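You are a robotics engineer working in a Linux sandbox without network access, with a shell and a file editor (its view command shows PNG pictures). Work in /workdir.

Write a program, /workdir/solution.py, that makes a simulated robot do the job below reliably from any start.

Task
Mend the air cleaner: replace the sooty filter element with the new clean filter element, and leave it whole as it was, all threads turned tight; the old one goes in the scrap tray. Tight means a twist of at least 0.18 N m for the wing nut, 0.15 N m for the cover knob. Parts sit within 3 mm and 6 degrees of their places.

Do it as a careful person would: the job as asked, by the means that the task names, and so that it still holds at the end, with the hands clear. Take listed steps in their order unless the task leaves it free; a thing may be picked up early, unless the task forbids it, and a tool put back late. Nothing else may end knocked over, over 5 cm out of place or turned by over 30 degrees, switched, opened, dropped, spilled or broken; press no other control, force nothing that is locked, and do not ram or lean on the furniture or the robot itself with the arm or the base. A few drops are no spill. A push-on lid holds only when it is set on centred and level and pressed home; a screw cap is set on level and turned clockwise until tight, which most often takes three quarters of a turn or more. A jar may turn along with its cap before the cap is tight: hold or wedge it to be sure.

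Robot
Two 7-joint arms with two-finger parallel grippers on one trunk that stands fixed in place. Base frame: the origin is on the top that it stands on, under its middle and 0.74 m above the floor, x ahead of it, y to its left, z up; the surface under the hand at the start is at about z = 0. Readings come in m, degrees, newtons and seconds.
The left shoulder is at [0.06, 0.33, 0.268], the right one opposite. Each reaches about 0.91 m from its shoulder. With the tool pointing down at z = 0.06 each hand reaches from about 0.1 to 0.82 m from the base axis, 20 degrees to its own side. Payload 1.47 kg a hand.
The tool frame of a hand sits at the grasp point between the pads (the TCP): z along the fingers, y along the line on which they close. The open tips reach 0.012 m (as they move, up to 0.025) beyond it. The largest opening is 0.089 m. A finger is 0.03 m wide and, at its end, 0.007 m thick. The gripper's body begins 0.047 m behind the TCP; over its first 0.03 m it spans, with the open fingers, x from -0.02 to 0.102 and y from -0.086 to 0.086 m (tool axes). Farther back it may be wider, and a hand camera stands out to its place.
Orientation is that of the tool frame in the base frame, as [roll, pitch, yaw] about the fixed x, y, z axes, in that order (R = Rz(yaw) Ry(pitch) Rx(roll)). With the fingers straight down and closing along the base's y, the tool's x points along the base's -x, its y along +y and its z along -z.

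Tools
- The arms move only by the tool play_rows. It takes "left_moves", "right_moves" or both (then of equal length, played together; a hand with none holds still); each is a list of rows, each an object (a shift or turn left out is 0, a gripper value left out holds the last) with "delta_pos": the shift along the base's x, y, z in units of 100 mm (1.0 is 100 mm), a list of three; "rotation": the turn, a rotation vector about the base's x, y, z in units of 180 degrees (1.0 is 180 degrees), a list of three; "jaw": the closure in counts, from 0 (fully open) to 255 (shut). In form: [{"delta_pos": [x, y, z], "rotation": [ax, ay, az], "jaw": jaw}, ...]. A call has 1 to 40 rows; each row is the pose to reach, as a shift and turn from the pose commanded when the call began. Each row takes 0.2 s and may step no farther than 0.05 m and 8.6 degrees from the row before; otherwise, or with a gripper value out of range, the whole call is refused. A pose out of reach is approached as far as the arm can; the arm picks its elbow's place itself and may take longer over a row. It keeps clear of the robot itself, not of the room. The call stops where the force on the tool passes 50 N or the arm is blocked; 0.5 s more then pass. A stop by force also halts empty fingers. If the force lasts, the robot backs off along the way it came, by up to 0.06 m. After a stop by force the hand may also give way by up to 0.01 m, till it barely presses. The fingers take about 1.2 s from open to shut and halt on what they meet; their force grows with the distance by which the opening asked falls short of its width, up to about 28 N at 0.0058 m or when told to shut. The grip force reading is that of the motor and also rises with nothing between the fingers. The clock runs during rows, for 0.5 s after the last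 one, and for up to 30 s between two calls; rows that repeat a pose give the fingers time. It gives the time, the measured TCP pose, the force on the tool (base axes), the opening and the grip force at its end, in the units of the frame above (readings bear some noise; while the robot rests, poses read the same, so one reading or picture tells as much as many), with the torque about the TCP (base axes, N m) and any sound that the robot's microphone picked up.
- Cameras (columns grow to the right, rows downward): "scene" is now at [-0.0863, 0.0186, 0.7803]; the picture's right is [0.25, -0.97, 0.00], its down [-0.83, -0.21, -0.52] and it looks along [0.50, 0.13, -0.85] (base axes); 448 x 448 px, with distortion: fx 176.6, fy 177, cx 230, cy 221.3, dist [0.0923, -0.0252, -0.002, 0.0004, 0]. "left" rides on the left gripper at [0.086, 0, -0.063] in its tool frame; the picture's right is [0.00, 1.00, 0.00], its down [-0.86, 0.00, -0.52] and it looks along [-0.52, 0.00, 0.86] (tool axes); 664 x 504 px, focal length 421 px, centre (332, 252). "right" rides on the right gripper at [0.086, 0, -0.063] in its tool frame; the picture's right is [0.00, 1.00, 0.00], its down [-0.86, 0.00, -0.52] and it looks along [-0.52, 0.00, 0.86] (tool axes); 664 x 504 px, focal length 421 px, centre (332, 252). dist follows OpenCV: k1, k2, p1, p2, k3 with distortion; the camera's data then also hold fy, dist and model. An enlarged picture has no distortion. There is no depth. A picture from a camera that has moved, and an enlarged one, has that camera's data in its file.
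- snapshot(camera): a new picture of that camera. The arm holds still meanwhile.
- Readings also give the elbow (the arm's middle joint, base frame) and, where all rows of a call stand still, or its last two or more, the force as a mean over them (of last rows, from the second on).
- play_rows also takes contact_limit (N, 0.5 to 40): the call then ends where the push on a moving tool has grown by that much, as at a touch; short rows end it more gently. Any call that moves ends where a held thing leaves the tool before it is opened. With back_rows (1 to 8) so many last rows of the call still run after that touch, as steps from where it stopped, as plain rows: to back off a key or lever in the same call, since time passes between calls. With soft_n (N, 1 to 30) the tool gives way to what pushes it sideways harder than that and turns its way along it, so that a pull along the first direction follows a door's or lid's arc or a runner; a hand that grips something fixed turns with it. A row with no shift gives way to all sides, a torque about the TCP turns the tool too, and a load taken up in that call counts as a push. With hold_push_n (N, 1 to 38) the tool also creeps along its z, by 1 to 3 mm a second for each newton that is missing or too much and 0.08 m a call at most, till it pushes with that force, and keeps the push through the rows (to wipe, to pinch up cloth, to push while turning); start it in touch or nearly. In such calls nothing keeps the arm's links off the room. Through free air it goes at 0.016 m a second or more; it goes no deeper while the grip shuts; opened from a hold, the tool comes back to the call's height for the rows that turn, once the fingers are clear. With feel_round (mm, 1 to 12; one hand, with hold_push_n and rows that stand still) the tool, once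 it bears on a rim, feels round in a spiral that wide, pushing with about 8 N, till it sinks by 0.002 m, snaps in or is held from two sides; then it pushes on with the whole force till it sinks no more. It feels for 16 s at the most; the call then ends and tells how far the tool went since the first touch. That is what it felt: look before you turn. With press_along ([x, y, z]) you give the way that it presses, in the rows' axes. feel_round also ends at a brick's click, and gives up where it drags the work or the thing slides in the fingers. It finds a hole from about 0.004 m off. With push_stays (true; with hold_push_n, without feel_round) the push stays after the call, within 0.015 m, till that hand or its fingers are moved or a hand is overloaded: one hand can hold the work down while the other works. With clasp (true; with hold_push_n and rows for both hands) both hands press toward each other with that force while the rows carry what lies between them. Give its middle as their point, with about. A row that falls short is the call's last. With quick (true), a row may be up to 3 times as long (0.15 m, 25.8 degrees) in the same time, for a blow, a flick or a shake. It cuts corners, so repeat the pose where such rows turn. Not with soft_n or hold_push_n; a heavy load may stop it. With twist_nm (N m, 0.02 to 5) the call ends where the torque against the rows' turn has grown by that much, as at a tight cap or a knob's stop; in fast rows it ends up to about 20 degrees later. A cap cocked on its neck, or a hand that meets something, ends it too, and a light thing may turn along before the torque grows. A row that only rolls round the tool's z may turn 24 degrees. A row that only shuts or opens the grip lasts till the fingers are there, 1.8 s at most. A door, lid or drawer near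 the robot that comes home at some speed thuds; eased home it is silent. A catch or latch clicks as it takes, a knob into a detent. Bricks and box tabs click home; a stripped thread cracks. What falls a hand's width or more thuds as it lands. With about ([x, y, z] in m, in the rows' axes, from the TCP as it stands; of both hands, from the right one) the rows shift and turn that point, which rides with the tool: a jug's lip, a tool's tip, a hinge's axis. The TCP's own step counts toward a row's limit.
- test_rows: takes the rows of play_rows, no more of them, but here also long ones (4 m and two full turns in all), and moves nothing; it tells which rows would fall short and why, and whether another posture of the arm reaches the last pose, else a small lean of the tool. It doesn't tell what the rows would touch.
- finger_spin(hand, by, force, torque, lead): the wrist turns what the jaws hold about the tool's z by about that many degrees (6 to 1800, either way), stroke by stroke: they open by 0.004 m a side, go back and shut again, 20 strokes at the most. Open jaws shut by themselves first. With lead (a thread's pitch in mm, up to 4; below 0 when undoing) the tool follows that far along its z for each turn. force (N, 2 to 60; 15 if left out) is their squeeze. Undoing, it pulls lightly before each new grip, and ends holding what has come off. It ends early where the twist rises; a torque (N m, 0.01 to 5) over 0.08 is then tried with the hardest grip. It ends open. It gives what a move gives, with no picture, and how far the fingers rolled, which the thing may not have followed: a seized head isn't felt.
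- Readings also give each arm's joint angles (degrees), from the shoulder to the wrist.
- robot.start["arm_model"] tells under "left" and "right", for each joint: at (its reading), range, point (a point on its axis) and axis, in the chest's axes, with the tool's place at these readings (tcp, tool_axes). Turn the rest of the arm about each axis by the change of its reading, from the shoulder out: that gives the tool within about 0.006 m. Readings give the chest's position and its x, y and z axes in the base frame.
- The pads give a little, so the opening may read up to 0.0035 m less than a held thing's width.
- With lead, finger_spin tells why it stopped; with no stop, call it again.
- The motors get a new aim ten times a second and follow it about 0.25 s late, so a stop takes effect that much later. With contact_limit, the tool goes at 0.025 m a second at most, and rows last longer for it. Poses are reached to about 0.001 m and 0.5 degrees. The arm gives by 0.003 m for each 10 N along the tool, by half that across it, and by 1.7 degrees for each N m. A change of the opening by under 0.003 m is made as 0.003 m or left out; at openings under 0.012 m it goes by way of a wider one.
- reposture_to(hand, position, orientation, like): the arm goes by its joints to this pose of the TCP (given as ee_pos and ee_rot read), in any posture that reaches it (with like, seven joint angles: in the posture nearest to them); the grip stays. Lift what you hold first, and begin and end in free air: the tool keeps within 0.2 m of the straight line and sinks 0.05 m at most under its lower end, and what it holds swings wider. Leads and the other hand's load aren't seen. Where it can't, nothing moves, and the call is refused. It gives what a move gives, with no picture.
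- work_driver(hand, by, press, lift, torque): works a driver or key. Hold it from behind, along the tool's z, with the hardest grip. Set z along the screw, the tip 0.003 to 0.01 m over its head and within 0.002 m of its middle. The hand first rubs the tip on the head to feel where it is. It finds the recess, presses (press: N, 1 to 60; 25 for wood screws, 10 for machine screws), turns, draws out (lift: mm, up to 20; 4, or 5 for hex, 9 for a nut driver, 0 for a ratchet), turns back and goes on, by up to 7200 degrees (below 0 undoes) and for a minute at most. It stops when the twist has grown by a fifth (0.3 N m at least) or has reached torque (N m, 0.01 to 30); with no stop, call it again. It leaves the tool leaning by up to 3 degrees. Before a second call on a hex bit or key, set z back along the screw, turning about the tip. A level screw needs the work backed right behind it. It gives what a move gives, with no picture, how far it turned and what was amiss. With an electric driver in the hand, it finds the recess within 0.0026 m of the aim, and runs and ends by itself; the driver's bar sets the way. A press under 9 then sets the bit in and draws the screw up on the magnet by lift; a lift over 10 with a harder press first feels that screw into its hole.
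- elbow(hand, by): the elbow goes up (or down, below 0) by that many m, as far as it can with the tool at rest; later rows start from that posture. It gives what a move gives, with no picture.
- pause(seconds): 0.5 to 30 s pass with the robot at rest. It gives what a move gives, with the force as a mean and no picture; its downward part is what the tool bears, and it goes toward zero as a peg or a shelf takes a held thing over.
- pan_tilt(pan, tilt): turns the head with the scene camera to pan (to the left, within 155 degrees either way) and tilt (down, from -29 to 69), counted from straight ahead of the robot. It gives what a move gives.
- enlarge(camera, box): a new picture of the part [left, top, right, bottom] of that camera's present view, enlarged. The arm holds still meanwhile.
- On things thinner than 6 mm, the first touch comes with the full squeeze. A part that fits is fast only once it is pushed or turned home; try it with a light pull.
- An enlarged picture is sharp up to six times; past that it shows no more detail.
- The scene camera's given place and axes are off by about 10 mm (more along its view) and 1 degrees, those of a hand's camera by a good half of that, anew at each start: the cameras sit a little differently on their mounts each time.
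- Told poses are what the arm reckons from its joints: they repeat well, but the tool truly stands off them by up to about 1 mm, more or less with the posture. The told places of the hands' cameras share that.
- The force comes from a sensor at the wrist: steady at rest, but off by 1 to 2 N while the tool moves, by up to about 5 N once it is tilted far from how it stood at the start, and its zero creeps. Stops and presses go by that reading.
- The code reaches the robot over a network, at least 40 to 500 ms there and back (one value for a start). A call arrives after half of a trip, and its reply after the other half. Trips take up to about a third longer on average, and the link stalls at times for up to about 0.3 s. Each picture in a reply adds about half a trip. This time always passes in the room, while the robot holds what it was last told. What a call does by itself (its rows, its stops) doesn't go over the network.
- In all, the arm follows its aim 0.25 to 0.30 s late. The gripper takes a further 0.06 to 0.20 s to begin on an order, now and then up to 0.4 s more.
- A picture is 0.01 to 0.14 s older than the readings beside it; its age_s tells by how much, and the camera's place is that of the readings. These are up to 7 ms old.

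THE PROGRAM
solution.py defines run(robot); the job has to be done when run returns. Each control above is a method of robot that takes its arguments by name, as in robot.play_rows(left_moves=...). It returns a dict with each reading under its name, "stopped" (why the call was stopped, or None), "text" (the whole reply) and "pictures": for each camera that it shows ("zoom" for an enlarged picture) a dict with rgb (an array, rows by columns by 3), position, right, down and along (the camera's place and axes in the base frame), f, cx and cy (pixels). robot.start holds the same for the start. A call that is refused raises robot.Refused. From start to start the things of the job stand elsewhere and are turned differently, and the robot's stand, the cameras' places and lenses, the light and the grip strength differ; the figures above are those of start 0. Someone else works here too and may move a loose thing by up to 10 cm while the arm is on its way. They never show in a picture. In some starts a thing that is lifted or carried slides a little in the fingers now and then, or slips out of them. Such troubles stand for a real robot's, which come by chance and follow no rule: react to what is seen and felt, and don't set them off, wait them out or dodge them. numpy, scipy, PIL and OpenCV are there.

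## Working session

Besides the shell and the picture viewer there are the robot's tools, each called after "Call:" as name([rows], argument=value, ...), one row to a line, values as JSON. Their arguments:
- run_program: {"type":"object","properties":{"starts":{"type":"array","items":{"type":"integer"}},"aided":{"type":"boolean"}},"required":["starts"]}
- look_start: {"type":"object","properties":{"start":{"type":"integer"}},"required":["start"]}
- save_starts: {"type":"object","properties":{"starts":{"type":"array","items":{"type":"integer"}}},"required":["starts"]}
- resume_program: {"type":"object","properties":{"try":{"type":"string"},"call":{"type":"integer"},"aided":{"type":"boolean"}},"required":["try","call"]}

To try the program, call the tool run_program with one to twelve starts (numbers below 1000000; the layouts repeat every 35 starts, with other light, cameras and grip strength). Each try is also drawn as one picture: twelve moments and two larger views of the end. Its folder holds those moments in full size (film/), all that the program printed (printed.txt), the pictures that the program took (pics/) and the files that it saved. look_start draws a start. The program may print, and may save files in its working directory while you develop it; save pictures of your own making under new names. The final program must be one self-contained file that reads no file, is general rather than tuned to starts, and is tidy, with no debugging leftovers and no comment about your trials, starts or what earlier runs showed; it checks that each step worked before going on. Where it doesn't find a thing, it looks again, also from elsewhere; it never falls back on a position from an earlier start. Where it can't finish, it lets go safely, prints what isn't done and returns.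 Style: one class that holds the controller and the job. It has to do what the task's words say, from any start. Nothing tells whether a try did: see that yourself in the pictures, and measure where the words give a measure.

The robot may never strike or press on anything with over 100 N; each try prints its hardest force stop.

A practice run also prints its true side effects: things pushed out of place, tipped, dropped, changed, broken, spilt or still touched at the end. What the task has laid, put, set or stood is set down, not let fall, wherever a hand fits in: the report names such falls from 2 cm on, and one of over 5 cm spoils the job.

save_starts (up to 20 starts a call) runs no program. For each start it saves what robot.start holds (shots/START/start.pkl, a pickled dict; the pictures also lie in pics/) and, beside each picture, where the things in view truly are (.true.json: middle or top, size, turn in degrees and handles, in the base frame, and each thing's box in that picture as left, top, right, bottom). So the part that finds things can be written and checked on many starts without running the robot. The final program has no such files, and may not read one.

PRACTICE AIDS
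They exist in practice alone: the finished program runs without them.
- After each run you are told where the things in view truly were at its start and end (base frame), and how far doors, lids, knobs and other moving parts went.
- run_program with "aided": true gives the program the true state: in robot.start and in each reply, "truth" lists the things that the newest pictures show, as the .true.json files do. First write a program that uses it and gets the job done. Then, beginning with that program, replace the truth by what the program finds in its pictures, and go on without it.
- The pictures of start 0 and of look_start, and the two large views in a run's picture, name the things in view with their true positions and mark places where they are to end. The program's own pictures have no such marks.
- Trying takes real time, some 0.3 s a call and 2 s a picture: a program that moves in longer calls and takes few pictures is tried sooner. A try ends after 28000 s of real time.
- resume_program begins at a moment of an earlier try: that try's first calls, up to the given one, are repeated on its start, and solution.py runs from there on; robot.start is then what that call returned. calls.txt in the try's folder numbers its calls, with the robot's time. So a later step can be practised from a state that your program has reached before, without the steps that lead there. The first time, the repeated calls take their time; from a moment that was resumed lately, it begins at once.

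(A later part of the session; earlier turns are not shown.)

```bash
cd /workdir; cat src/20_motion.py
```

```text
    # ------------------------------------------------------------------ geometry

    @staticmethod
    def wrap(angle, period=360.0):
        return (angle + period / 2) % period - period / 2

    @staticmethod
    def frame(x=0.0, y=0.0, z=0.0, yaw=0.0, pitch=0.0, roll=0.0):
        pose = np.eye(4)
        pose[:3, :3] = Rotation.from_euler("xyz", [roll, pitch, yaw], degrees=True).as_matrix()
        pose[:3, 3] = x, y, z
        return pose

    @staticmethod
    def numbers_of(pose):
        """The x, y, z, yaw, pitch and roll of a pose."""
        return np.append(pose[:3, 3], Rotation.from_matrix(pose[:3, :3]).as_euler("ZYX", degrees=True))

    @staticmethod
    def apply(pose, points):
        return np.asarray(points) @ pose[:3, :3].T + pose[:3, 3]

    @staticmethod
    def yaw_of(pose):
        return float(np.degrees(np.arctan2(pose[1, 0], pose[0, 0])))

    def tool_frame(self, station):
        return self.frame(*station, roll=180.0)

    @staticmethod
    def tip_reach(width):
        """How far the finger tips reach beyond the grasp point at this opening."""
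        return float(np.interp(width, [0.015, 0.03, 0.045, 0.06, 0.075, OPEN],
                               [0.0255, 0.0251, 0.0239, 0.0213, 0.0173, 0.0124]))

    # ------------------------------------------------------------------ model of the arms

    def build_arm(self, hand):
        model, start = self.robot.start["arm_model"][hand], self.robot.start
        chest = np.eye(4)
        chest[:3, :3], chest[:3, 3] = np.transpose(start["chest axes"]), start["chest position"]
        axes = np.array(model["axis"]) @ chest[:3, :3].T
        axes /= np.linalg.norm(axes, axis=1)[:, None]
        cross = np.cross(np.eye(3), axes[:, None])
        arm = self.arms[hand] = {
            "at": np.radians(model["at"]), "range": np.radians(model["range"]), "axes": axes,
            "points": self.apply(chest, model["point"]), "cross": cross, "cross2": cross @ cross,
            "tcp": self.apply(chest, model["tcp"]),
            "tool": chest[:3, :3] @ np.transpose(model["tool_axes"])}
        arm["range"][5, 0] = 0.0
        turns, shifts = self.links(hand, np.radians([[0, 0, 0, 180, 0, 0, 0]]))
        balls = [(link, turns[0, link].T @ (arm["points"][1] + centre * [1, -SIDE[hand], 1]
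                                            - shifts[0, link]), radius)
                 for link, first, last, radius, count in ARM_BALLS
                 for centre in np.linspace(first, last, count)]
        arm["link"], arm["centres"], arm["radii"] = (np.array(column) for column in zip(*balls))

    def links(self, hand, postures):
        """Turn and shift of every link, for a batch of postures."""
        arm = self.arms[hand]
        angles = (postures - arm["at"])[:, :, None, None]
        own = np.eye(3) + np.sin(angles) * arm["cross"] + (1 - np.cos(angles)) * arm["cross2"]
        steps = arm["points"][:, :, None] - own @ arm["points"][:, :, None]
        turns, shifts = np.empty((len(postures), 8, 3, 3)), np.zeros((len(postures), 8, 3))
        turns[:, 0] = np.eye(3)
        for joint in range(7):
            shifts[:, joint + 1] = shifts[:, joint] + (turns[:, joint] @ steps[:, joint])[..., 0]
            turns[:, joint + 1] = turns[:, joint] @ own[:, joint]
        return turns, shifts

    def step_towards(self, hand, postures, stations):
        """The smallest joint motion towards each station, which is the one that the arm takes."""
        arm = self.arms[hand]
        turns, shifts = self.links(hand, postures)
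        tcp = turns[:, 7] @ arm["tcp"] + shifts[:, 7]
        axes = (turns[:, :7] @ arm["axes"][:, :, None])[..., 0]
        points = (turns[:, :7] @ arm["points"][:, :, None])[..., 0] + shifts[:, :7]
        jacobian = np.concatenate([np.cross(axes, tcp[:, None] - points), axes], axis=2)
        wanted = Rotation.from_euler("ZY", stations[:, 3:], degrees=True).as_matrix() * [1, -1, -1]
        twist = Rotation.from_matrix(wanted @ (turns[:, 7] @ arm["tool"]).transpose(0, 2, 1))
        error = np.concatenate([stations[:, :3] - tcp, twist.as_rotvec()], axis=1)
        gram = jacobian.transpose(0, 2, 1) @ jacobian + 1e-5 * np.eye(6)
        step = (jacobian @ np.linalg.solve(gram, error[:, :, None]))[..., 0]
        step /= np.maximum(1, np.abs(step).max(axis=1) / 0.7)[:, None]
        return postures + step, np.linalg.norm(error[:, :3], axis=1)

    def postures_at(self, hand, stations, count):
        """Random postures at each station, and the station that each is for."""
        index = np.repeat(np.arange(len(stations)), count)
        goals = stations[index]
        spread = np.radians([0, 40, 75, 25, 30, 25, 120])
        postures = WORKING[0] + spread * self.random.normal(size=(len(goals), 7))
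        away = goals[:, :2] - self.arms[hand]["points"][1, :2]
        postures[:, 0] = np.arctan2(away[:, 1], away[:, 0]) * self.arms[hand]["axes"][0, 2]
        postures[:, 0] -= postures[:, 2]
        for _ in range(14):
            postures, error = self.step_towards(hand, postures, goals)
        postures = self.wrap(postures - WORKING[0], 2 * np.pi) + WORKING[0]
        low, high = self.arms[hand]["range"].T
        good = (error < 5e-4) & np.all((postures > low) & (postures < high), axis=1)
        good &= (np.abs(postures[:, 4]) < 1.8) & (postures[:, 3] > 0.4)
        return postures[good], index[good]

    def hand_balls(self, width, load=None):
        """The hand at this opening, with what it holds, as balls in the tool frame."""
        reach, balls = self.tip_reach(width), list(HAND_BALLS)
        for side in (1, -1):
            balls += [(0, side * (0.044 + width / 3), -0.062, 0.017),
                      (0, side * (width / 2 + 0.009), reach - 0.04, 0.019),
                      (0.008, side * (width / 2 + 0.004), reach - 0.011, 0.011),
                      (-0.008, side * (width / 2 + 0.004), reach - 0.011, 0.011)]
        if load:
            name, pose = load
            length, breadth, height = PARTS[name]["size"]
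            radius = min(breadth, height + 0.01) / 2
            spread = [np.linspace(radius - half, half - radius, 3 if half > 1.5 * radius else 1)
                      for half in (length / 2, breadth / 2)]
            balls += [(*self.apply(pose, (x, y, min(radius, height / 2))), 1.15 * radius)
                      for x, y in itertools.product(*spread)]
        return np.array(balls)

    def balls(self, hand, postures, tool_balls):
        arm = self.arms[hand]
        turns, shifts = self.links(hand, postures)
        link = np.concatenate([arm["link"], np.full(len(tool_balls), 7)])
        local = np.concatenate([arm["centres"], tool_balls[:, :3] @ arm["tool"].T + arm["tcp"]])
        centres = np.concatenate([local[link == k] @ turns[:, k].transpose(0, 2, 1)
                                  + shifts[:, k, None] for k in range(8)], axis=1)
        return centres, np.concatenate([arm["radii"], tool_balls[:, 3]]), link

    def balls_now(self, hand, posture=None):
        posture = self.posture(hand) if posture is None else posture
        centres, radii, link = self.balls(hand, posture[None], self.hand_balls(self.width(hand)))
        return centres[0], radii, link

    # ------------------------------------------------------------------ clearance

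    def room(self, ignore=(), held=()):
        """The mast and all known things as rounded boxes: pose, half sizes, rounding."""
        boxes = [(self.frame(*centre, pitch=lean), half, rounding)
                 for centre, half, rounding, lean in MAST]
        mounted = self.mounted() if "cleaner" in set(self.things) - set(ignore) else []
        for name, pose in (*self.things.items(), *mounted, *held):
            if name not in ignore:
                boxes += [(pose @ self.frame(*centre, roll=lean), half, rounding)
                          for centre, half, rounding, lean in self.boxes_of(name)]
        return boxes

    @staticmethod
    def boxes_of(name):
        if "boxes" in PARTS[name]:
            return PARTS[name]["boxes"]
        length, breadth, height = PARTS[name]["size"]
        return [((0, 0, height / 2), (length / 2, breadth / 2, height / 2), 0.0, 0)]

    @staticmethod
    def box_distance(points, box):
        pose, half, rounding = box
        local = (points - pose[:3, 3].astype(points.dtype)) @ pose[:3, :3].astype(points.dtype)
        outside = np.maximum(np.abs(local) - np.asarray(half, points.dtype), 0)
        return np.sqrt(np.einsum("...i,...i->...", outside, outside)) - rounding

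    @staticmethod
    def ball_gaps(centres, radii, others, other_radii):
        squares = (np.einsum("...i,...i->...", centres, centres)[..., None]
                   + np.einsum("...i,...i->...", others, others)[..., None, :]
                   - 2 * centres @ np.swapaxes(others, -1, -2))
        gaps = np.sqrt(np.maximum(squares, 0)) - (radii[:, None] + other_radii).astype(np.float32)
        return gaps.reshape(len(centres), -1).min(axis=1)

    def clearance(self, hand, postures, tool_balls, ignore=(), other_posture=None):
        """The least gap to the room and the robot in each posture; joint limits count as gaps."""
        centres, radii, link = self.balls(hand, postures, tool_balls)
        centres = centres.astype(np.float32)
        low, high = self.arms[hand]["range"].T
        gaps = np.minimum(postures - low, high - postures) * [0.1, 0.1, 0.1, 0.2, 0.1, 0.1, 0.1]
        gap = gaps.min(axis=1) - 0.002
        moving, far, near = link >= 2, link >= 5, link <= 3
        flat = np.ascontiguousarray(centres[:, moving])
        for box in self.room(ignore):
            gap = np.minimum(gap, (self.box_distance(flat, box) - radii[moving]).min(axis=1))
        body = np.arange(len(link)) < len(self.arms[hand]["link"]) + len(HAND_BALLS)
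        lowest = centres[..., 2] - radii - np.where(link < 7, 0.08, 0.01)
        gap = np.minimum(gap, lowest[:, moving & body].min(axis=1))
        gap = np.minimum(gap, self.ball_gaps(centres[:, far], radii[far],
                                             centres[:, near], radii[near]))
        others, other_radii, _ = self.balls_now(self.other(hand), other_posture)
        return np.minimum(gap, self.ball_gaps(flat, radii[moving], others.astype(np.float32),
                                              other_radii))

    @staticmethod
    def judge(gaps, leaving):
        """The least gap and the cost of each track. An arm may leave a place that is too narrow."""
        if leaving:
            fading = np.maximum(0, 1 - np.arange(len(gaps)) / 6)[:, None]
            gaps = gaps + fading * np.maximum(0, 3 * SCANT - gaps[0])
        crowding = np.maximum(0, 1 - gaps / AMPLE) ** 2
        return gaps.min(axis=0), 10 * (crowding.mean(axis=0) + crowding.max(axis=0))

    def rehearse(self, hand, postures, paths, tool_balls, ignore=(), other_posture=None,
                 leaving=False):
        """Follow a batch of paths in thought: the last postures, least gaps and costs."""
        track, jerk = [postures], [np.zeros(len(postures))]
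        for begin, end in zip(paths.transpose(1, 0, 2), paths.transpose(1, 0, 2)[1:]):
            count = int(np.ceil(np.abs((end - begin) / [0.035, 0.035, 0.04, 20, 9]).max() - 1e-6))
            for share in np.arange(1, count + 1) / max(count, 1):
                for _ in range(2):
                    postures, error = self.step_towards(hand, postures,
                                                        begin + share * (end - begin))
                swing = np.abs(postures - track[-1])[:, :6].max(axis=1)
                jerk.append(np.maximum(swing / 0.55, error / 0.015))
                track.append(postures)
        gaps = self.clearance(hand, np.concatenate(track), tool_balls, ignore, other_posture)
        gaps = np.minimum(gaps.reshape(len(track), -1), 0.05 * (1 - np.array(jerk)))
        return postures, *self.judge(gaps, leaving)

    # ------------------------------------------------------------------ commands

    def call(self, control, **arguments):
        reply = getattr(self.robot, control)(**arguments)
        if "time" in reply:
            self.state.update(reply)
        return reply

    @staticmethod
    def other(hand):
        return "left" if hand == "right" else "right"

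    def posture(self, hand):
        return np.radians(self.state[hand + "_joint angles"])

    def width(self, hand):
        return self.state[hand + "_width"]

    def force(self, hand):
        return np.array(self.state[hand + "_wrist_force"])

    def tool(self, hand):
        roll, pitch, yaw = self.state[hand + "_ee_rot"]
        return self.frame(*self.state[hand + "_ee_pos"], yaw, pitch, roll)

    def station(self, hand):
        """The station that the hand was last sent to."""
        aim = self.aim[hand]
        return np.array([*aim[:3, 3], self.yaw_of(aim), -np.degrees(np.arcsin(aim[2, 0]))])

    def rows(self, hand, steps):
        """A row for each step, which is a station or an opening of the jaws, and the last pose."""
        origin = pose = self.aim[hand]
        rows, last = [], np.zeros(3)
        for step in steps:
            pose = pose if np.isscalar(step) else self.tool_frame(step)
            turn = Rotation.from_matrix(pose[:3, :3] @ origin[:3, :3].T).as_rotvec() / np.pi
            if np.linalg.norm(turn - last) > 1:
                turn *= 1 - 2 / np.linalg.norm(turn)
            last = turn
            rows.append({"delta_pos": (10 * (pose[:3, 3] - origin[:3, 3])).round(6).tolist(),
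                         "rotation": turn.round(6).tolist()})
            if np.isscalar(step):
                rows[-1]["jaw"] = int(np.clip(round(255 * (1 - step / OPEN)), 0, 255))
        return {hand + "_moves": rows}, pose

    def play(self, hand, steps, **options):
        """Go through some steps; tell whether all of them were reached."""
        for first in range(0, len(steps), 40):
            rows, pose = self.rows(hand, steps[first:first + 40])
            reply = self.call("play_rows", **rows, **options)
            if reply["stopped"] or "out of reach" in reply["text"]:
                self.aim[hand] = self.tool(hand)
                return False
            self.aim[hand] = pose
        return True

    def first_fault(self, hand, path):
        """The first leg of a path that the robot says it can't follow, or None."""
        legs = [self.line(begin, end, 0.3, 45) for begin, end in zip(path, path[1:])]
        rows, _ = self.rows(hand, [step for leg in legs for step in leg][:40])
        try:
            fault = re.search(r"fall short: row (\d+)", self.call("test_rows", **rows)["text"])
        except self.robot.Refused:
            return None
        return fault and int(np.searchsorted(np.cumsum([len(leg) for leg in legs]), int(fault[1])))

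    @staticmethod
    def line(begin, end, step=0.04, turn=8.0):
        span = np.subtract(end, begin)
        count = int(np.ceil(max(np.linalg.norm(span[:3]) / step, np.hypot(*span[3:]) / turn, 1)))
        return [begin + span * k / count for k in range(1, count + 1)]

    def move(self, hand, station, step=0.04, **options):
        """Go straight to a station, turning the short way round."""
        here, goal = self.station(hand), np.array(station, float)
        goal[3] = here[3] + self.wrap(goal[3] - here[3])
        return self.play(hand, self.line(here, goal, step), **options)

    def move_to_height(self, hand, z, **options):
        goal = self.station(hand)
        goal[2] = z
        return self.move(hand, goal, **options)

    def set_jaws(self, hand, width):
        self.play(hand, [width])
        return self.width(hand)

    def reposture(self, hand, station, posture):
        x, y, z, yaw, lean = map(float, station)
        try:
            reply = self.call("reposture_to", hand=hand, position=[x, y, z],
                              orientation=[180.0, lean, self.wrap(yaw)],
                              like=np.degrees(posture).tolist())
        except self.robot.Refused:
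            return False
        self.aim[hand] = self.tool(hand) if reply["stopped"] else self.tool_frame(station)
        return not reply["stopped"]

    # ------------------------------------------------------------------ planning

    def best_postures(self, hand, options, tool_balls, ignore=(), height=0.0, prices=0.0,
                      liking=WORKING, other_posture=None):
        """Postures from which the options can be done, best first: option, posture and cost."""
        tops = options[:, 0].copy()
        tops[:, 2] = np.maximum(tops[:, 2], height)
        postures, index = self.postures_at(hand, tops, max(24, 240 // len(options)))
        if not len(index):
            return []
        paths = np.concatenate([tops[:, None], options], axis=1)[index]
        _, gaps, costs = self.rehearse(hand, postures, paths, tool_balls, ignore, other_posture)
        costs += np.abs(postures - liking[0]) @ liking[1] + (np.zeros(len(options)) + prices)[index]
        return [(index[k], postures[k], costs[k]) for k in np.argsort(costs) if gaps[k] > SCANT]

    def best_route(self, hand, options, prices, tool_balls, ignore, detours):
        """The best way by rows to one of the options: cost, gap, option and path, whose fifth
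        station is the option's first. Each is tried straight, and then come random detours."""
        here = self.station(hand)
        tries = np.arange(4 * len(options) + detours)
        index, goals = tries % len(options), options[tries % len(options)]
        turns = self.wrap(goals[:, 0, 3] - here[3])
        turns -= np.copysign(360, turns) * (tries // len(options) % 2) * (np.abs(turns) > 60)
        goals[..., 3] += (here[3] + turns - goals[:, 0, 3])[:, None]
        paths = np.linspace(here, goals[:, 0], 3, axis=1)[:, [0, 0, 1, 2, 2]]
        paths[:, 1:4, 2] = paths[..., 2].max(axis=1, keepdims=True)
        paths[:, 1:4, 2] += 0.06 * (tries // len(options) // 2 % 2)[:, None]
        scale = self.random.uniform(size=(detours, 1, 1)) * [0.12, 0.12, 0.08, 50, 0]
        paths[len(paths) - detours:, 1:4] += scale * self.random.normal(size=(detours, 3, 5))
        paths[:, 1:4, 2] = np.maximum(paths[:, 1:4, 2], paths[:, [0, 4], 2].min(axis=1)[:, None])
        postures = np.tile(self.posture(hand), (len(paths), 1))
        postures, gaps, costs = self.rehearse(hand, postures, paths, tool_balls, leaving=True)
        _, end_gaps, end_costs = self.rehearse(hand, postures, goals, tool_balls, ignore)
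        legs = np.diff(paths, axis=1)
        costs += np.maximum(np.linalg.norm(legs[..., :3], axis=2) / 0.2,
                            np.abs(legs[..., 3]) / 40).sum(axis=1) / 2
        costs += end_costs + prices[index] + 0.5 * np.abs(postures[:, [2, 4]]).sum(axis=1)
        gaps = np.minimum(gaps, end_gaps)
        best = np.argmin(costs + 1e3 * (gaps < SCANT))
        return costs[best], gaps[best], index[best], np.vstack([paths[best], goals[best, 1:]])

    def follow(self, hand, path):
        """Go along a route, coming to rest only at its first and last corner."""
        for legs in (path[:2], path[1:4], path[3:5]):
            steps = [step for begin, end in zip(legs, legs[1:]) for step in self.line(begin, end)]
            if np.ptp(legs, axis=0).max() > 1e-3 and not self.play(hand, steps):
                return False
        return True

    def go_by_rows(self, hand, options, tool_balls):
        _, gap, _, path = self.best_route(hand, options, np.zeros(len(options)), tool_balls, (), 100)
        return gap > SCANT and self.follow(hand, path)

    def change_posture(self, hand, choices, options, tool_balls, height):
        """Go by the joints, above everything on the table, to one of the chosen postures."""
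        here = self.station(hand)
        if here[2] < height - 0.01:
            tops = np.array([[(here[0] + x, here[1] + y, height, here[3], 0)]
                             for x, y in itertools.product((0, 0.09, -0.09), repeat=2)])
            if not self.go_by_rows(hand, tops, tool_balls):
                return False
        choices = choices[:80]
        start, goals = self.posture(hand), np.array([posture for _, posture, _ in choices])
        sweeps = np.linspace(start, goals, 25)
        gaps = self.clearance(hand, sweeps.reshape(-1, 7), tool_balls).reshape(sweeps.shape[:2])
        gaps, costs = self.judge(gaps, True)
        costs += [cost for _, _, cost in choices] + 0.5 * np.abs(goals - start).sum(axis=1)
        costs += 3 * (np.abs(goals[:, 1]) < 0.14)
        for k in [k for k in np.argsort(costs) if gaps[k] > SCANT][:4]:
            goal = options[choices[k][0], 0].copy()
            goal[2] = max(goal[2], height)
            if self.reposture(hand, goal, goals[k]):
                return True
        return False

    def approach(self, hand, options, width=None, ignore=(), prices=0.0):
        """Take the hand to the first station of one of the options, each a short path that it has
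        to be able to follow from there. Returns the option's number, or None."""
        options = np.array(options, float)
        prices, load = np.zeros(len(options)) + prices, self.loads[hand]
        tool_balls = self.hand_balls(self.width(hand) if width is None else width, load)
        height = SAFE_Z + (max(0.0, load[1][2, 3] - 0.025) if load else 0.0)
        changes, blocked = 0, False
        for _ in range(7):
            for detours in (0, 300):
                cost, gap, k, path = self.best_route(hand, options, prices, tool_balls, ignore, detours)
                poor = blocked or gap < 0.6 * AMPLE or prices[k] > prices.min() + 6
                if not poor:
                    break
            if changes < 3 and (gap < SCANT or blocked or poor and not changes):
                choices = self.best_postures(hand, options, tool_balls, ignore, height, prices)
                if choices and (gap < SCANT or choices[0][2] + 7 * (not blocked) < cost):
                    changes, blocked = changes + 1, False
                    if not self.change_posture(hand, choices, options, tool_balls, height):
                        self.swing_to(hand, self.mirrored(hand, STANDBY))
                    continue
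            if gap < SCANT:
                return None
            fault = self.first_fault(hand, path) if gap < AMPLE else None
            if fault is None and self.follow(hand, path):
                return k
            if load and not self.holds(hand):
                return None
            blocked = True
            prices[k] += 8 if fault is not None and fault > 3 else 2
        return None

    def swing_to(self, hand, stations, liking=WORKING):
        """Take a hand to one of some high stations, in a roomy posture."""
        options = np.array(stations, float)[:, None]
        tool_balls = self.hand_balls(self.width(hand), self.loads[hand])
        choices = self.best_postures(hand, options, tool_balls, liking=liking)
        if choices and self.change_posture(hand, choices, options, tool_balls, SAFE_Z):
            return True
        if not self.go_by_rows(hand, options, tool_balls):
            return False
        if choices:
            self.change_posture(hand, choices, options, tool_balls, SAFE_Z)
        return True
```

```bash
cd /workdir; cat src/30_vision.py src/35_edges.py src/40_survey.py
```

```text
    # ------------------------------------------------------------------ pictures

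    def look(self, hand):
        """Let the arm settle and take a picture with the hand's camera."""
        self.call("pause", seconds=0.5)
        self.aim[hand] = self.tool(hand)
        return self.view_of(hand, self.call("snapshot", camera=hand)["pictures"][hand])

    def view_of(self, hand, picture):
        """A hand's picture with what is needed to interpret it."""
        told, tool, width = np.eye(4), self.tool(hand), self.width(hand)
        told[:3] = np.transpose([picture[key] for key in ("right", "down", "along", "position")])
        lens = self.lenses.setdefault(hand, self.apply(np.linalg.inv(tool), told[:3, 3]))
        told[:3, 3] = self.apply(tool, lens)
        focal = picture["f"], picture.get("fy", picture["f"])
        view = {"hand": hand, "told": told, "tool": tool, "focal": np.array(focal, float),
                "middle": np.array([picture["cx"], picture["cy"]]) - 0.5,
                "dist": picture.get("dist"),
                "rgb": cv2.GaussianBlur(picture["rgb"].astype(np.float32), (0, 0), 0.8),
                "balls": [], "fingers": [], "held": []}
        for arm in SIDE:
            centres, radii, link = self.balls_now(arm)
            shown = link < (7 if arm == hand else 8)
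            view["balls"] += list(zip(centres[shown], radii[shown]))
        reach = self.tip_reach(width)
        for side in (1, -1):
            view["fingers"] += [
                (tool @ self.frame(0, side * (width / 2 + 0.005), reach - 0.03), (0.0155, 0.005, 0.03)),
                (tool @ self.frame(0, side * (width / 2 + 0.022), reach - 0.062), (0.012, 0.02, 0.03))]
        if self.loads[hand]:
            view["held"].append((self.loads[hand][0], tool @ self.loads[hand][1]))
        height, breadth = view["rgb"].shape[:2]
        pixels = np.stack(np.meshgrid(np.arange(1.5, breadth, 4), np.arange(1.5, height, 4)), -1)
        flat = (pixels - view["middle"]) / view["focal"]
        if view["dist"] is not None:
            flat = cv2.undistortPoints(flat.reshape(-1, 1, 2), np.eye(3),
                                       np.array(view["dist"], float)).reshape(flat.shape)
        rays = np.concatenate([flat, np.ones_like(flat[..., :1])], axis=-1)
        view["rays"] = rays / np.linalg.norm(rays, axis=-1, keepdims=True)
        view["colours"] = self.colour_maps(view)
        return view

    def eye(self, view):
        return view["told"] @ self.mounts.get(view["hand"], np.eye(4))

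    def project(self, view, points, eye=None):
        eye = self.eye(view) if eye is None else eye
        local = (points - eye[:3, 3]) @ eye[:3, :3]
        flat = np.clip(local[..., :2] / np.maximum(local[..., 2:], 1e-3), -2.5, 2.5)
        if view["dist"] is not None:
            k1, k2, p1, p2, k3 = view["dist"]
            x, y = flat[..., 0], flat[..., 1]
            square = x * x + y * y
            bent = np.minimum(square, (view["rays"][0, 0, 2] ** -2 - 1) * 1.1)
            gain = 1 + bent * (k1 + bent * (k2 + bent * k3))
            flat = np.stack([x * gain + 2 * p1 * x * y + p2 * (square + 2 * x * x),
                             y * gain + 2 * p2 * x * y + p1 * (square + 2 * y * y)], axis=-1)
        return (flat * view["focal"] + view["middle"]).astype(np.float32)

    def free_range(self, view, ignore=()):
        """How far each ray of a view runs before the robot or a known thing stops it."""
        eye = self.eye(view)
        slack = 0.001 if view["hand"] in self.mounts else 0.008
        rays = view["rays"] @ eye[:3, :3].T
        depth = np.full(rays.shape[:2], 9.0)
        for centre, radius in view["balls"]:
            along = rays @ (centre - eye[:3, 3])
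            miss = np.sum((centre - eye[:3, 3]) ** 2) - along ** 2
            hit = (miss < (radius + slack) ** 2) & (along > 0)
            depth[hit] = np.minimum(depth[hit], along[hit] - radius)
        boxes = [(pose, np.add(half, rounding))
                 for pose, half, rounding in self.room(ignore, view["held"])]
        for pose, half in boxes + view["fingers"]:
            origin = (eye[:3, 3] - pose[:3, 3]) @ pose[:3, :3]
            slopes = 1 / (rays @ pose[:3, :3] + 1e-12)
            span = np.add(half, slack) * np.abs(slopes)
            enter, leave = (-origin * slopes - span).max(-1), (-origin * slopes + span).min(-1)
            hit = (enter < leave) & (leave > 0)
            depth[hit] = np.minimum(depth[hit], enter[hit])
        return depth.astype(np.float32)

    def in_sight(self, view, depth, points, pixels):
        column, row = np.moveaxis(pixels // 4, -1, 0).astype(int)
        inside = (row >= 1) & (row < len(depth) - 1) & (column >= 1) & (column < len(depth[0]) - 1)
        distance = np.linalg.norm(points - self.eye(view)[:3, 3], axis=-1)
        return inside & (depth[row * inside, column * inside] > distance - 0.004)

    @staticmethod
    def ramp(values, zero, one):
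        return np.clip((values - zero) / (one - zero), 0, 1)

    def colour_maps(self, view):
        """How much each pixel looks like each material, judged against the table's wood."""
        logs = np.log(view["rgb"] + 10)
        eye = self.eye(view)
        rays = view["rays"] @ eye[:3, :3].T
        ground = eye[:3, 3] + rays * eye[2, 3] / np.maximum(-rays[..., 2:], 1e-3)
        sample = logs[1::4, 1::4][:rays.shape[0], :rays.shape[1]]
        warm, cool = sample[..., 0] - sample[..., 1], sample[..., 2] - sample[..., 1]
        wooden = (np.abs(warm - 0.18) < 0.16) & (np.abs(cool + 0.42) < 0.16)
        wooden &= (sample[..., 1] > 4.2) & (np.abs(ground[..., 1]) < 0.6)
        wooden &= np.abs(ground[..., 0] - 0.2) < 0.35
        if wooden.sum() > 300:
            self.wood[view["hand"]] = np.median(sample[wooden], axis=0)
        logs -= self.wood.get(view["hand"], np.log([200, 165, 112])).astype(np.float32)
        light, warm, cool = logs.mean(axis=2), logs[..., 0] - logs[..., 1], logs[..., 2] - logs[..., 1]
        ramp, bluish = self.ramp, cool - 0.2 * np.maximum(light, -0.6)
        red, green = ramp(warm, 0.3, 0.45), ramp(-warm - 0.5 * cool, 0.08, 0.16) * ramp(warm, -0.15, -0.22)
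        wood = ramp(np.abs(bluish), 0.15, 0.09) * ramp(np.abs(warm), 0.14, 0.08) * ramp(light, -0.8, -0.6)
        yellow = ramp(bluish, -0.25, -0.45) * (1 - red) * (1 - green)
        dark = np.maximum(ramp(light, -0.55, -0.8) * (1 - red) * (1 - green), yellow)
        pale = ramp(bluish - warm, 0.22, 0.34) * ramp(light, -1.0, -0.7) * (1 - green)
        printed = cv2.morphologyEx(pale, cv2.MORPH_CLOSE, np.ones((41, 41), np.uint8))
        return {"wood": wood, "around": wood, "red": red, "green": green, "base": green,
                "steel": 1 - wood, "dark": dark, "yellow": yellow, "pale": pale, "paper": printed * (1 - wood)}

    # ------------------------------------------------------------------ finding things by colour

    @staticmethod
    def oval(half_length, half_breadth, squareness, count):
        """Evenly spaced points on a rounded rectangle."""
        angles = np.linspace(0, 2 * np.pi, 721)
        points = np.stack([np.cos(angles), np.sin(angles)], axis=1)
        points /= np.sum(np.abs(points) ** squareness, axis=1, keepdims=True) ** (1 / squareness)
        points *= half_length, half_breadth
        run = np.append(0, np.cumsum(np.linalg.norm(np.diff(points, axis=0), axis=1)))
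        marks = (np.arange(count) + 0.5) * run[-1] / count
        return np.stack([np.interp(marks, run, column) for column in points.T], axis=1)

    def layer(self, views, depths, colour, xs, ys, z, hopeful=False):
        """A level slice through the scene: how far the views agree on a colour at each point."""
        points = np.stack([*np.meshgrid(xs, ys), np.full((len(ys), len(xs)), z)], axis=-1)
        total, count, best = (np.zeros(points.shape[:2], np.float32) for _ in range(3))
        for view, depth in zip(views, depths):
            pixels = self.project(view, points)
            seen = self.in_sight(view, depth, points, pixels)
            value = cv2.remap(view["colours"][colour], pixels, None, cv2.INTER_LINEAR) * seen
            total, count, best = total + value, count + seen, np.maximum(best, value)
        if hopeful:
            return np.where(count > 0, best, np.float32(0.45))
        return (total + 0.1) / (count + 0.25)

    def search(self, name, views, area=WORK_AREA, z=0.0, facing=None):
        """The pose in an area at which a standing thing matches the colours best, and its score."""
        cell = float(np.clip(PARTS[name]["size"][0] / 22, 0.003, 0.008))
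        pad = int((PARTS[name]["size"][0] * 0.62 + 0.04) / cell)
        xs, ys = (np.arange(area[k] - pad * cell, area[k + 2] + pad * cell, cell) for k in (0, 1))
        depths = [self.free_range(view, (name,)) for view in views]
        rings = []
        for colour, height, length, breadth, squareness, *shift in PARTS[name]["colours"]:
            hopeful = colour in ("around", "base")
            rings.append((colour == "around", self.oval(length, breadth, squareness, 24) + (0, sum(shift)),
                          self.layer(views, depths, colour, xs, ys, z + height, hopeful)))
        rows, columns = len(ys) - 2 * pad, len(xs) - 2 * pad
        best = (0.0, np.eye(4))
        for yaw in np.arange(0, PARTS[name]["period"], 4 if facing is not None else 6):
            turn, sums, counts = self.frame(yaw=yaw)[:2, :2], np.zeros((2, rows, columns), np.float32), [0, 0]
            for outside, ring, layer in rings:
                for column, row in np.round(ring @ turn.T / cell).astype(int) + pad:
                    sums[int(outside)] += layer[row:row + rows, column:column + columns]
                counts[int(outside)] += len(ring)
            scores = (sums[0] / counts[0]) ** 2 * (0.4 + 0.6 * sums[1] / counts[1])
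            if facing is not None:
                x, y = np.meshgrid(facing[0, 3] - xs[pad:-pad], facing[1, 3] - ys[pad:-pad])
                scores *= -(x * turn[0, 1] + y * turn[1, 1]) > 0.6 * np.hypot(x, y) + 0.02
                scores *= np.hypot(x, y) < 0.42
            row, column = np.unravel_index(scores.argmax(), scores.shape)
            if scores[row, column] > best[0]:
                best = float(scores[row, column]), self.frame(xs[column + pad], ys[row + pad], z, yaw)
        return best[1], best[0]

    # ------------------------------------------------------------------ measuring by edges

    def shape(self, name):
        """A part's edges as pairs of close points, and its solids as stacks of slices."""
        if name not in self.shapes:
            edges, solids = [], []
            for solid in PARTS[name]["solids"]:
                pose, rings = self.frame(*solid.get("at", ())), np.array(solid["rings"])
                hole = solid.get("hole")
                outlines = [*rings, (rings[-1, 0], *hole)] if hole else rings
                for z, length, breadth, squareness in () if "ragged" in solid else outlines:
                    count = int(np.clip(12 * round((length + breadth) * 120), 24, 96))
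                    ring = self.oval(length, breadth, squareness, 8 * count)
                    ring *= 1 + solid.get("lobes", 0) * np.cos(6 * np.arctan2(ring[:, 1:], ring[:, :1]))
                    ring = self.apply(pose, np.insert(ring, 2, z, axis=1))
                    edges.append(ring.reshape(count, 8, 3)[:, 3:5])
                levels = np.linspace(rings[0, 0], rings[-1, 0], 1 + int(np.ceil(np.ptp(rings[:, 0]) / 0.004)))
                slices = [np.interp(levels, rings[:, 0], column) for column in rings.T]
                solids.append((pose, *slices, hole))
            self.shapes[name] = np.concatenate(edges), solids
        return self.shapes[name]

    def hidden(self, points, origin, scene):
        """Which points the parts of a scene hide from an eye at the origin."""
        hidden = np.zeros(len(points), bool)
        for name, pose in scene:
            for own, levels, length, breadth, squareness, hole in self.shape(name)[1]:
                back = np.linalg.inv(pose @ own)
                local = self.apply(back, points)
                ray = self.apply(back, origin) - local
                share = (levels - local[:, 2:]) / (ray[:, 2:] + 1e-12)
                x, y = (np.abs(local[:, k, None] + share * ray[:, k, None]) for k in (0, 1))
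                inside = (share > 0.002) & (share < 1) & (x < length) & (y < breadth)
                inside &= ((x / (length - 2e-4)) ** squareness
                           + (y / (breadth - 2e-4)) ** squareness < 1)
                if hole:
                    inside &= (x / (hole[0] + 2e-4)) ** hole[2] + (y / (hole[1] + 2e-4)) ** hole[2] > 1
                hidden |= inside.any(axis=1)
        return hidden

    def shown_edges(self, view, depth, group, pose, around, most=1000):
        """The edges of a group of parts that a view shows, in the group's frame, and their normals
        in the picture."""
        edges = np.concatenate([self.apply(own, self.shape(name)[0]) for name, own in group])
        edges = edges[::1 + len(edges) // (2 * most)]
        points = self.apply(pose, edges)
        pixels = self.project(view, points)
        shown = self.in_sight(view, depth, points[:, 0], pixels[:, 0])
        scene = [(name, pose @ own) for name, own in group] + list(around)
        shown[shown] = ~self.hidden(points[shown, 0], self.eye(view)[:3, 3], scene)
        along = pixels[shown, 1] - pixels[shown, 0]
        along /= np.linalg.norm(along, axis=1, keepdims=True) + 1e-9
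        return edges[shown].mean(axis=1), along[:, ::-1] * [1, -1]

    @staticmethod
    def slopes(view):
        """How the colour changes along x and along y, as a share of the brightness."""
        if "slopes" not in view:
            scale = 1 / (8 * (view["rgb"].mean(axis=2, keepdims=True) + 40))
            view["slopes"] = [cv2.Sobel(view["rgb"], -1, dx, 1 - dx) for dx in (1, 0)], 8 * scale[..., 0]
        return view["slopes"]

    def grain(self, view, blur):
        """The direction of the edges near each pixel, as a vector at the double angle."""
        if ("grain", blur) not in view:
            (across, down), scale = self.slopes(view)
            xx, yy, xy = (cv2.GaussianBlur((a * b).sum(axis=2) * scale ** 2, (0, 0), blur)
                          for a, b in ((across, across), (down, down), (across, down)))
            view["grain", blur] = np.stack([xx - yy, 2 * xy], -1) / (xx + yy + 0.06)[..., None]
        return view["grain", blur]

    def agreement(self, view, pixels, normals, blur):
        """How well the picture's edges run along the expected ones, summed over the last axis."""
        double = np.stack([normals[:, 0] ** 2 - normals[:, 1] ** 2, 2 * normals.prod(axis=1)], 1)
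        found = cv2.remap(self.grain(view, blur), pixels, None, cv2.INTER_LINEAR)
        return found.reshape(len(pixels), -1) @ double.ravel()

    def edge_offsets(self, view, pixels, normals, reach):
        """How far along each normal the nearest clear edge lies; NaN where there is none."""
        steps = np.arange(-reach - 0.5, reach + 1, 0.5)
        line = (pixels[:, None] + steps[:, None] * normals[:, None]).astype(np.float32)
        (across, down), scale = self.slopes(view)
        across, down, scale = (cv2.remap(image, line, None, cv2.INTER_CUBIC)
                               for image in (across, down, scale))
        cos, sin = normals[:, 0, None, None], normals[:, 1, None, None]
        slope = np.linalg.norm(across * cos + down * sin, axis=2)
        skew = np.linalg.norm(down * cos - across * sin, axis=2)
        before, middle, after = slope[:, :-2], slope[:, 1:-1], slope[:, 2:]
        strength = (slope * scale * (slope > 1.6 * skew))[:, 1:-1] * (middle >= before) * (middle > after)
        merit = np.sqrt(strength) * (strength > 0.15) * np.exp(-(steps[1:-1] / reach) ** 2)
        rows, best = np.arange(len(pixels)), merit.argmax(axis=1)
        before, middle, after = before[rows, best], middle[rows, best], after[rows, best]
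        offsets = steps[1:-1][best] + 0.25 * (after - before) / (2 * middle - before - after + 1e-9)
        return np.where(merit[rows, best] > 0, offsets, np.nan)

    def align(self, views, depths, group, pose, around, reach):
        """The best match on a grid of shifts along x, y and z and turns about z and y."""
        pixel = min(np.linalg.norm(self.eye(view)[:3, 3] - pose[:3, 3]) / view["focal"][0]
                    for view in views)
        turn = np.degrees(2 * pixel / PARTS[group[0][0]]["size"][0])
        reach, best = np.array(reach[:5], float), (-1.0, pose)
        for blur in (2.5, 1.2):
            steps = 1.3 * blur * np.array([pixel, pixel, 1.7 * pixel, 1.3 * turn, 2 * turn])
            counts = np.minimum(np.ceil(reach / steps), 16).astype(int)
            marks = [np.linspace(-far, far, 2 * count + 1) for far, count in zip(reach, counts)]
            shifts = np.array(list(itertools.product(*marks[:3]))) @ pose[:3, :3].T
            pose, best = best[1], (-1.0, best[1])
            for yaw, pitch in itertools.product(*marks[3:]):
                turned = pose @ self.frame(yaw=yaw, pitch=pitch)
                total, count = np.zeros(len(shifts)), 10
                for view, depth in zip(views, depths):
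                    points, normals = self.shown_edges(view, depth, group, turned, around, 120)
                    if len(points):
                        pixels = self.project(view, self.apply(turned, points) + shifts[:, None])
                        total += self.agreement(view, pixels, normals, blur)
                        count += len(points)
                if total.max() / count > best[0]:
                    best = total.max() / count, self.frame(*shifts[total.argmax()]) @ turned
            reach = reach / np.maximum(counts, 1)
        return best[1]

    def refine(self, views, depths, group, pose, around, spread, start):
        """Least squares on the edges: the pose, and the share of its edges that were found."""
        basis = np.diag(spread)[spread > 0]
        numbers = self.numbers_of(np.linalg.inv(pose) @ start)[spread > 0] / spread[spread > 0]
        for reach in (4, 3, 2, 2):
            poses = [pose @ self.frame(*(numbers + step) @ basis)
                     for step in (0, *0.02 * np.eye(len(basis)))]
            rows, offsets = [np.zeros((0, len(basis)))], [np.zeros(0)]
            for view, depth in zip(views, depths):
                points, normals = self.shown_edges(view, depth, group, poses[0], around)
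                if len(points):
                    pixels = self.project(view, np.array([self.apply(p, points) for p in poses]))
                    offsets.append(self.edge_offsets(view, pixels[0], normals, reach))
                    rows.append(np.sum((pixels[1:] - pixels[0]) * normals, axis=2).T / 0.02)
            rows, offsets = np.concatenate(rows), np.concatenate(offsets)
            found = np.isfinite(offsets)
            rows, offsets, step = rows[found], offsets[found], np.zeros(len(basis))
            for _ in range(4):
                errors = offsets - rows @ step
                weighted = rows.T * np.maximum(0, 1 - (errors / reach) ** 2) ** 2 / 4
                step = np.linalg.solve(weighted @ rows + np.eye(len(basis)),
                                       weighted @ offsets - numbers)
            numbers += step
        return pose @ self.frame(*numbers @ basis), np.sum(np.abs(errors) < 1) / (len(found) + 10)

    def measure(self, views, group, pose, reach, around=(), ignore=()):
        """Fit a rigid group of parts to the edges in some views. reach tells how far the given
        pose may be off along x, y and z and about z, y and x. Returns the pose and its merit."""
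        ignore = [*ignore, *(name for name, _ in (*group, *around))]
        depths = [self.free_range(view, ignore) for view in views]
        start = self.align(views, depths, group, pose, around, reach)
        return self.refine(views, depths, group, pose, around, np.array(reach) / 2, start)

    # ------------------------------------------------------------------ survey

    @staticmethod
    def mirrored(hand, stations):
        return np.array(stations) * [1, SIDE[hand], 1, SIDE[hand], 1]

    def resting(self, hand):
        return hand in self.rests and np.abs(self.posture(hand) - self.rests[hand]).max() < 0.02

    def rest(self, hand):
        """Park an arm at its own side."""
        if not self.resting(hand) and self.swing_to(hand, self.mirrored(hand, RESTS), RESTING):
            self.rests[hand] = self.posture(hand)

    def glance_back(self, hand):
        """Turn the wrist alone till the camera looks at the table between the arms."""
        station, posture = self.station(hand), self.posture(hand)
        yaw = np.degrees(np.arctan2(station[1] / 2, station[0] - 0.1))
        posture[6] = self.wrap(posture[6] - np.radians(yaw - station[3]), 2 * np.pi)
        self.reposture(hand, [*station[:3], yaw, 0], posture)
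        return self.look(hand)

    def outlooks(self, stations):
        """Look at the table from these stations with each hand in turn."""
        views = []
        for hand in SIDE:
            self.rest(self.other(hand))
            for station in self.mirrored(hand, stations):
                if self.swing_to(hand, [station]):
                    views.append(self.look(hand))
        return views

    def take_stock(self, views, names):
        """Search the views anew for these things; tell whether all of them were found."""
        self.things.clear()
        for name in names:
            facing = self.things.get("cleaner") if name == "leaflet" else None
            pose, score = self.search(name, views, facing=facing)
            if score > PARTS[name]["score"]:
                self.things[name] = pose
        return len(self.things) == len(names)

    def survey(self):
        """Find what stands on the table. The arms swing only once the tall things are known."""
        views = [self.view_of(hand, self.robot.start["pictures"][hand]) for hand in SIDE]
        views += [self.glance_back(hand) for hand in SIDE]
        self.take_stock(views, ("cleaner", "leaflet"))
        for hand in sorted(SIDE, key=lambda hand: -SIDE[hand] * self.station(hand)[1]):
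            self.rest(hand)
            views.append(self.look(hand))
        for stations in OUTLOOKS:
            views += self.outlooks(stations)
            if self.take_stock(views, ("cleaner", "leaflet", "tray", "new element")):
                break
        for name in ("cleaner", "tray", "new element"):
            if name not in self.things:
                raise RuntimeError(f"the {name} was not found")
        self.bare = self.bare_table(views)

    def find(self, hand, name):
        """Look for a thing that isn't where it was: first round about, then all over the table."""
        last = self.things.pop(name)
        x, y = last[:2, 3]
        views, area = [], (x - 0.2, y - 0.2, x + 0.2, y + 0.2)
        for stage in range(2 + len(OUTLOOKS)):
            if stage < 2:
                views += self.look_from_above(hand, last, 0.26, views)
            elif not self.loads[hand]:
                views += self.outlooks(OUTLOOKS[stage - 2])
                area = WORK_AREA
            if views:
                pose, score = self.search(name, views, area)
                if score > PARTS[name]["score"]:
                    self.things[name] = pose
                    return
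        raise RuntimeError(f"the {name} is not to be found")

    def look_from_above(self, hand, pose, height, earlier, aside=0.0):
        """A view of a place, if the hand can get one, from another side than the earlier ones."""
        options, prices = [], []
        for yaw, back, rise in itertools.product(range(0, 360, 30), (0.03, 0.12), (0, 0.08)):
            x, y, _ = pose[:3, 3] + self.apply(self.frame(yaw=yaw), (back, aside, 0))
            apart = [abs(self.wrap(yaw - self.yaw_of(view["tool"]))) for view in earlier]
            options.append([(x, y, height + rise, yaw, 0)])
            prices.append(30 * (back + rise) + 0.15 * (120 - min([120, *apart])))
        return [] if self.approach(hand, options, prices=prices) is None else [self.look(hand)]

    # ------------------------------------------------------------------ calibration

    def mounted(self):
        """The parts on the cleaner with their poses."""
        return [(name, self.things["cleaner"] @ pose) for name, pose in self.stack.items()]

    def calibrate(self, hand):
        """Learn how a camera truly sits on its hand, from views of the cleaner from three sides."""
        self.set_jaws(hand, OPEN)
        views = []
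        for height, aside in ((0.32, 0.07), (0.32, -0.07), (0.24, 0.0)):
            views += self.look_from_above(hand, self.things["cleaner"], height, views, aside)
        group = [("cleaner", np.eye(4))]
        group += [(name, pose) for name, pose in self.stack.items() if name == "cover"]
        for reach in ((0.025, 0.025, 0.014, 16, 1.5, 1.5), (0.003, 0.003, 0.003, 1, 0.6, 0.6)):
            sightings = []
            for view in views:
                pose, merit = self.measure([view], group, self.things["cleaner"], reach,
                                           self.mounted())
                if merit > 0.4:
                    points, normals = self.shown_edges(view, self.free_range(view, ("cleaner",)),
                                                       group, pose, self.mounted())
                    sightings.append((view, points, normals,
                                      self.project(view, self.apply(pose, points))))
            if len(sightings) < 2:
                raise RuntimeError(f"the {hand} camera gets no clear views of the cleaner")
            self.fit_mount(hand, sightings)

    def fit_mount(self, hand, sightings):
        """The camera's mount and the cleaner's pose that explain all sightings best."""
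        cleaner = self.things["cleaner"]
        spread = np.array([0.008, 0.008, 0.008, 0.7, 0.7, 0.7, 0.03, 0.03, 20])

        def unpack(numbers):
            x, y, yaw = numbers[6:] * spread[6:]
            return self.frame(*numbers[:6] * spread[:6]), cleaner @ self.frame(x, y, 0, yaw)

        def errors(numbers):
            mount, pose = unpack(numbers)
            misses = [(self.project(view, self.apply(pose, points), view["told"] @ mount) - pixels)
                      * normals for view, points, normals, pixels in sightings]
            return np.append(np.concatenate(misses).sum(axis=1) / 2, numbers)

        numbers = least_squares(errors, np.ones(9) / 2, diff_step=0.02).x
        self.mounts[hand], self.things["cleaner"] = unpack(numbers)

    def take_turn(self, hand):
        """Give one arm the room, and have its camera calibrated."""
        self.rest(self.other(hand))
        if self.resting(hand):
            self.swing_to(hand, self.mirrored(hand, STANDBY))
        if hand not in self.mounts:
            self.calibrate(hand)

    # ------------------------------------------------------------------ room on the table

    @staticmethod
    def grid():
        return [np.arange(WORK_AREA[k], WORK_AREA[k + 2], CELL) for k in (0, 1)]

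    def cells(self):
        return np.stack([*np.meshgrid(*self.grid()), np.zeros_like(self.bare)], axis=-1)

    def bare_table(self, views):
        """How surely the views show bare wood in each cell; 0.4 where they show nothing."""
        return self.layer(views, [self.free_range(view) for view in views], "wood", *self.grid(), 0)

    def note_table(self, view):
        self.bare = np.clip(self.bare + 1.2 * (self.bare_table([view]) - 0.4), 0, 1)

    def leeway(self, name):
        """For each cell, how much room would be left round a part that is set down there."""
        cells = self.cells()
        bare = cv2.medianBlur(self.bare.astype(np.float32), 3) > 0.6
        room = CELL * (cv2.distanceTransform(bare.astype(np.uint8), cv2.DIST_L2, 5) - 0.5)
        for other, pose in self.things.items():
            length, breadth, _ = PARTS[other]["size"]
            spare = 0.035 if other == "new element" else 0.01
            room = np.minimum(room, self.box_distance(cells, (pose, (length / 2, breadth / 2, 1), spare)))
        return room - PARTS[name]["size"][0] / 2

    def spots(self, hands, name):
        """Free places for a part within easy reach of these hands, with their prices, best first."""
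        cells, leeway = self.cells(), self.leeway(name)
        prices = 12 * np.linalg.norm(cells - self.things["cleaner"][:3, 3], axis=-1)
        prices += 150 * np.maximum(0, 0.045 - leeway)
        prices[leeway < 0.012] = np.inf
        for hand in hands:
            reach = np.linalg.norm(cells[..., :2] - self.arms[hand]["points"][1, :2], axis=-1)
            prices += 60 * np.maximum(0, np.abs(reach - 0.42) - 0.15)
            prices[np.abs(reach - 0.42) > 0.23] = np.inf
        spots = []
        while len(spots) < 24 and np.isfinite(prices.min()):
            best = np.unravel_index(prices.argmin(), prices.shape)
            spots.append((cells[best], prices[best]))
            prices[np.linalg.norm(cells - cells[best], axis=-1) < 0.055] = np.inf
        return spots
```

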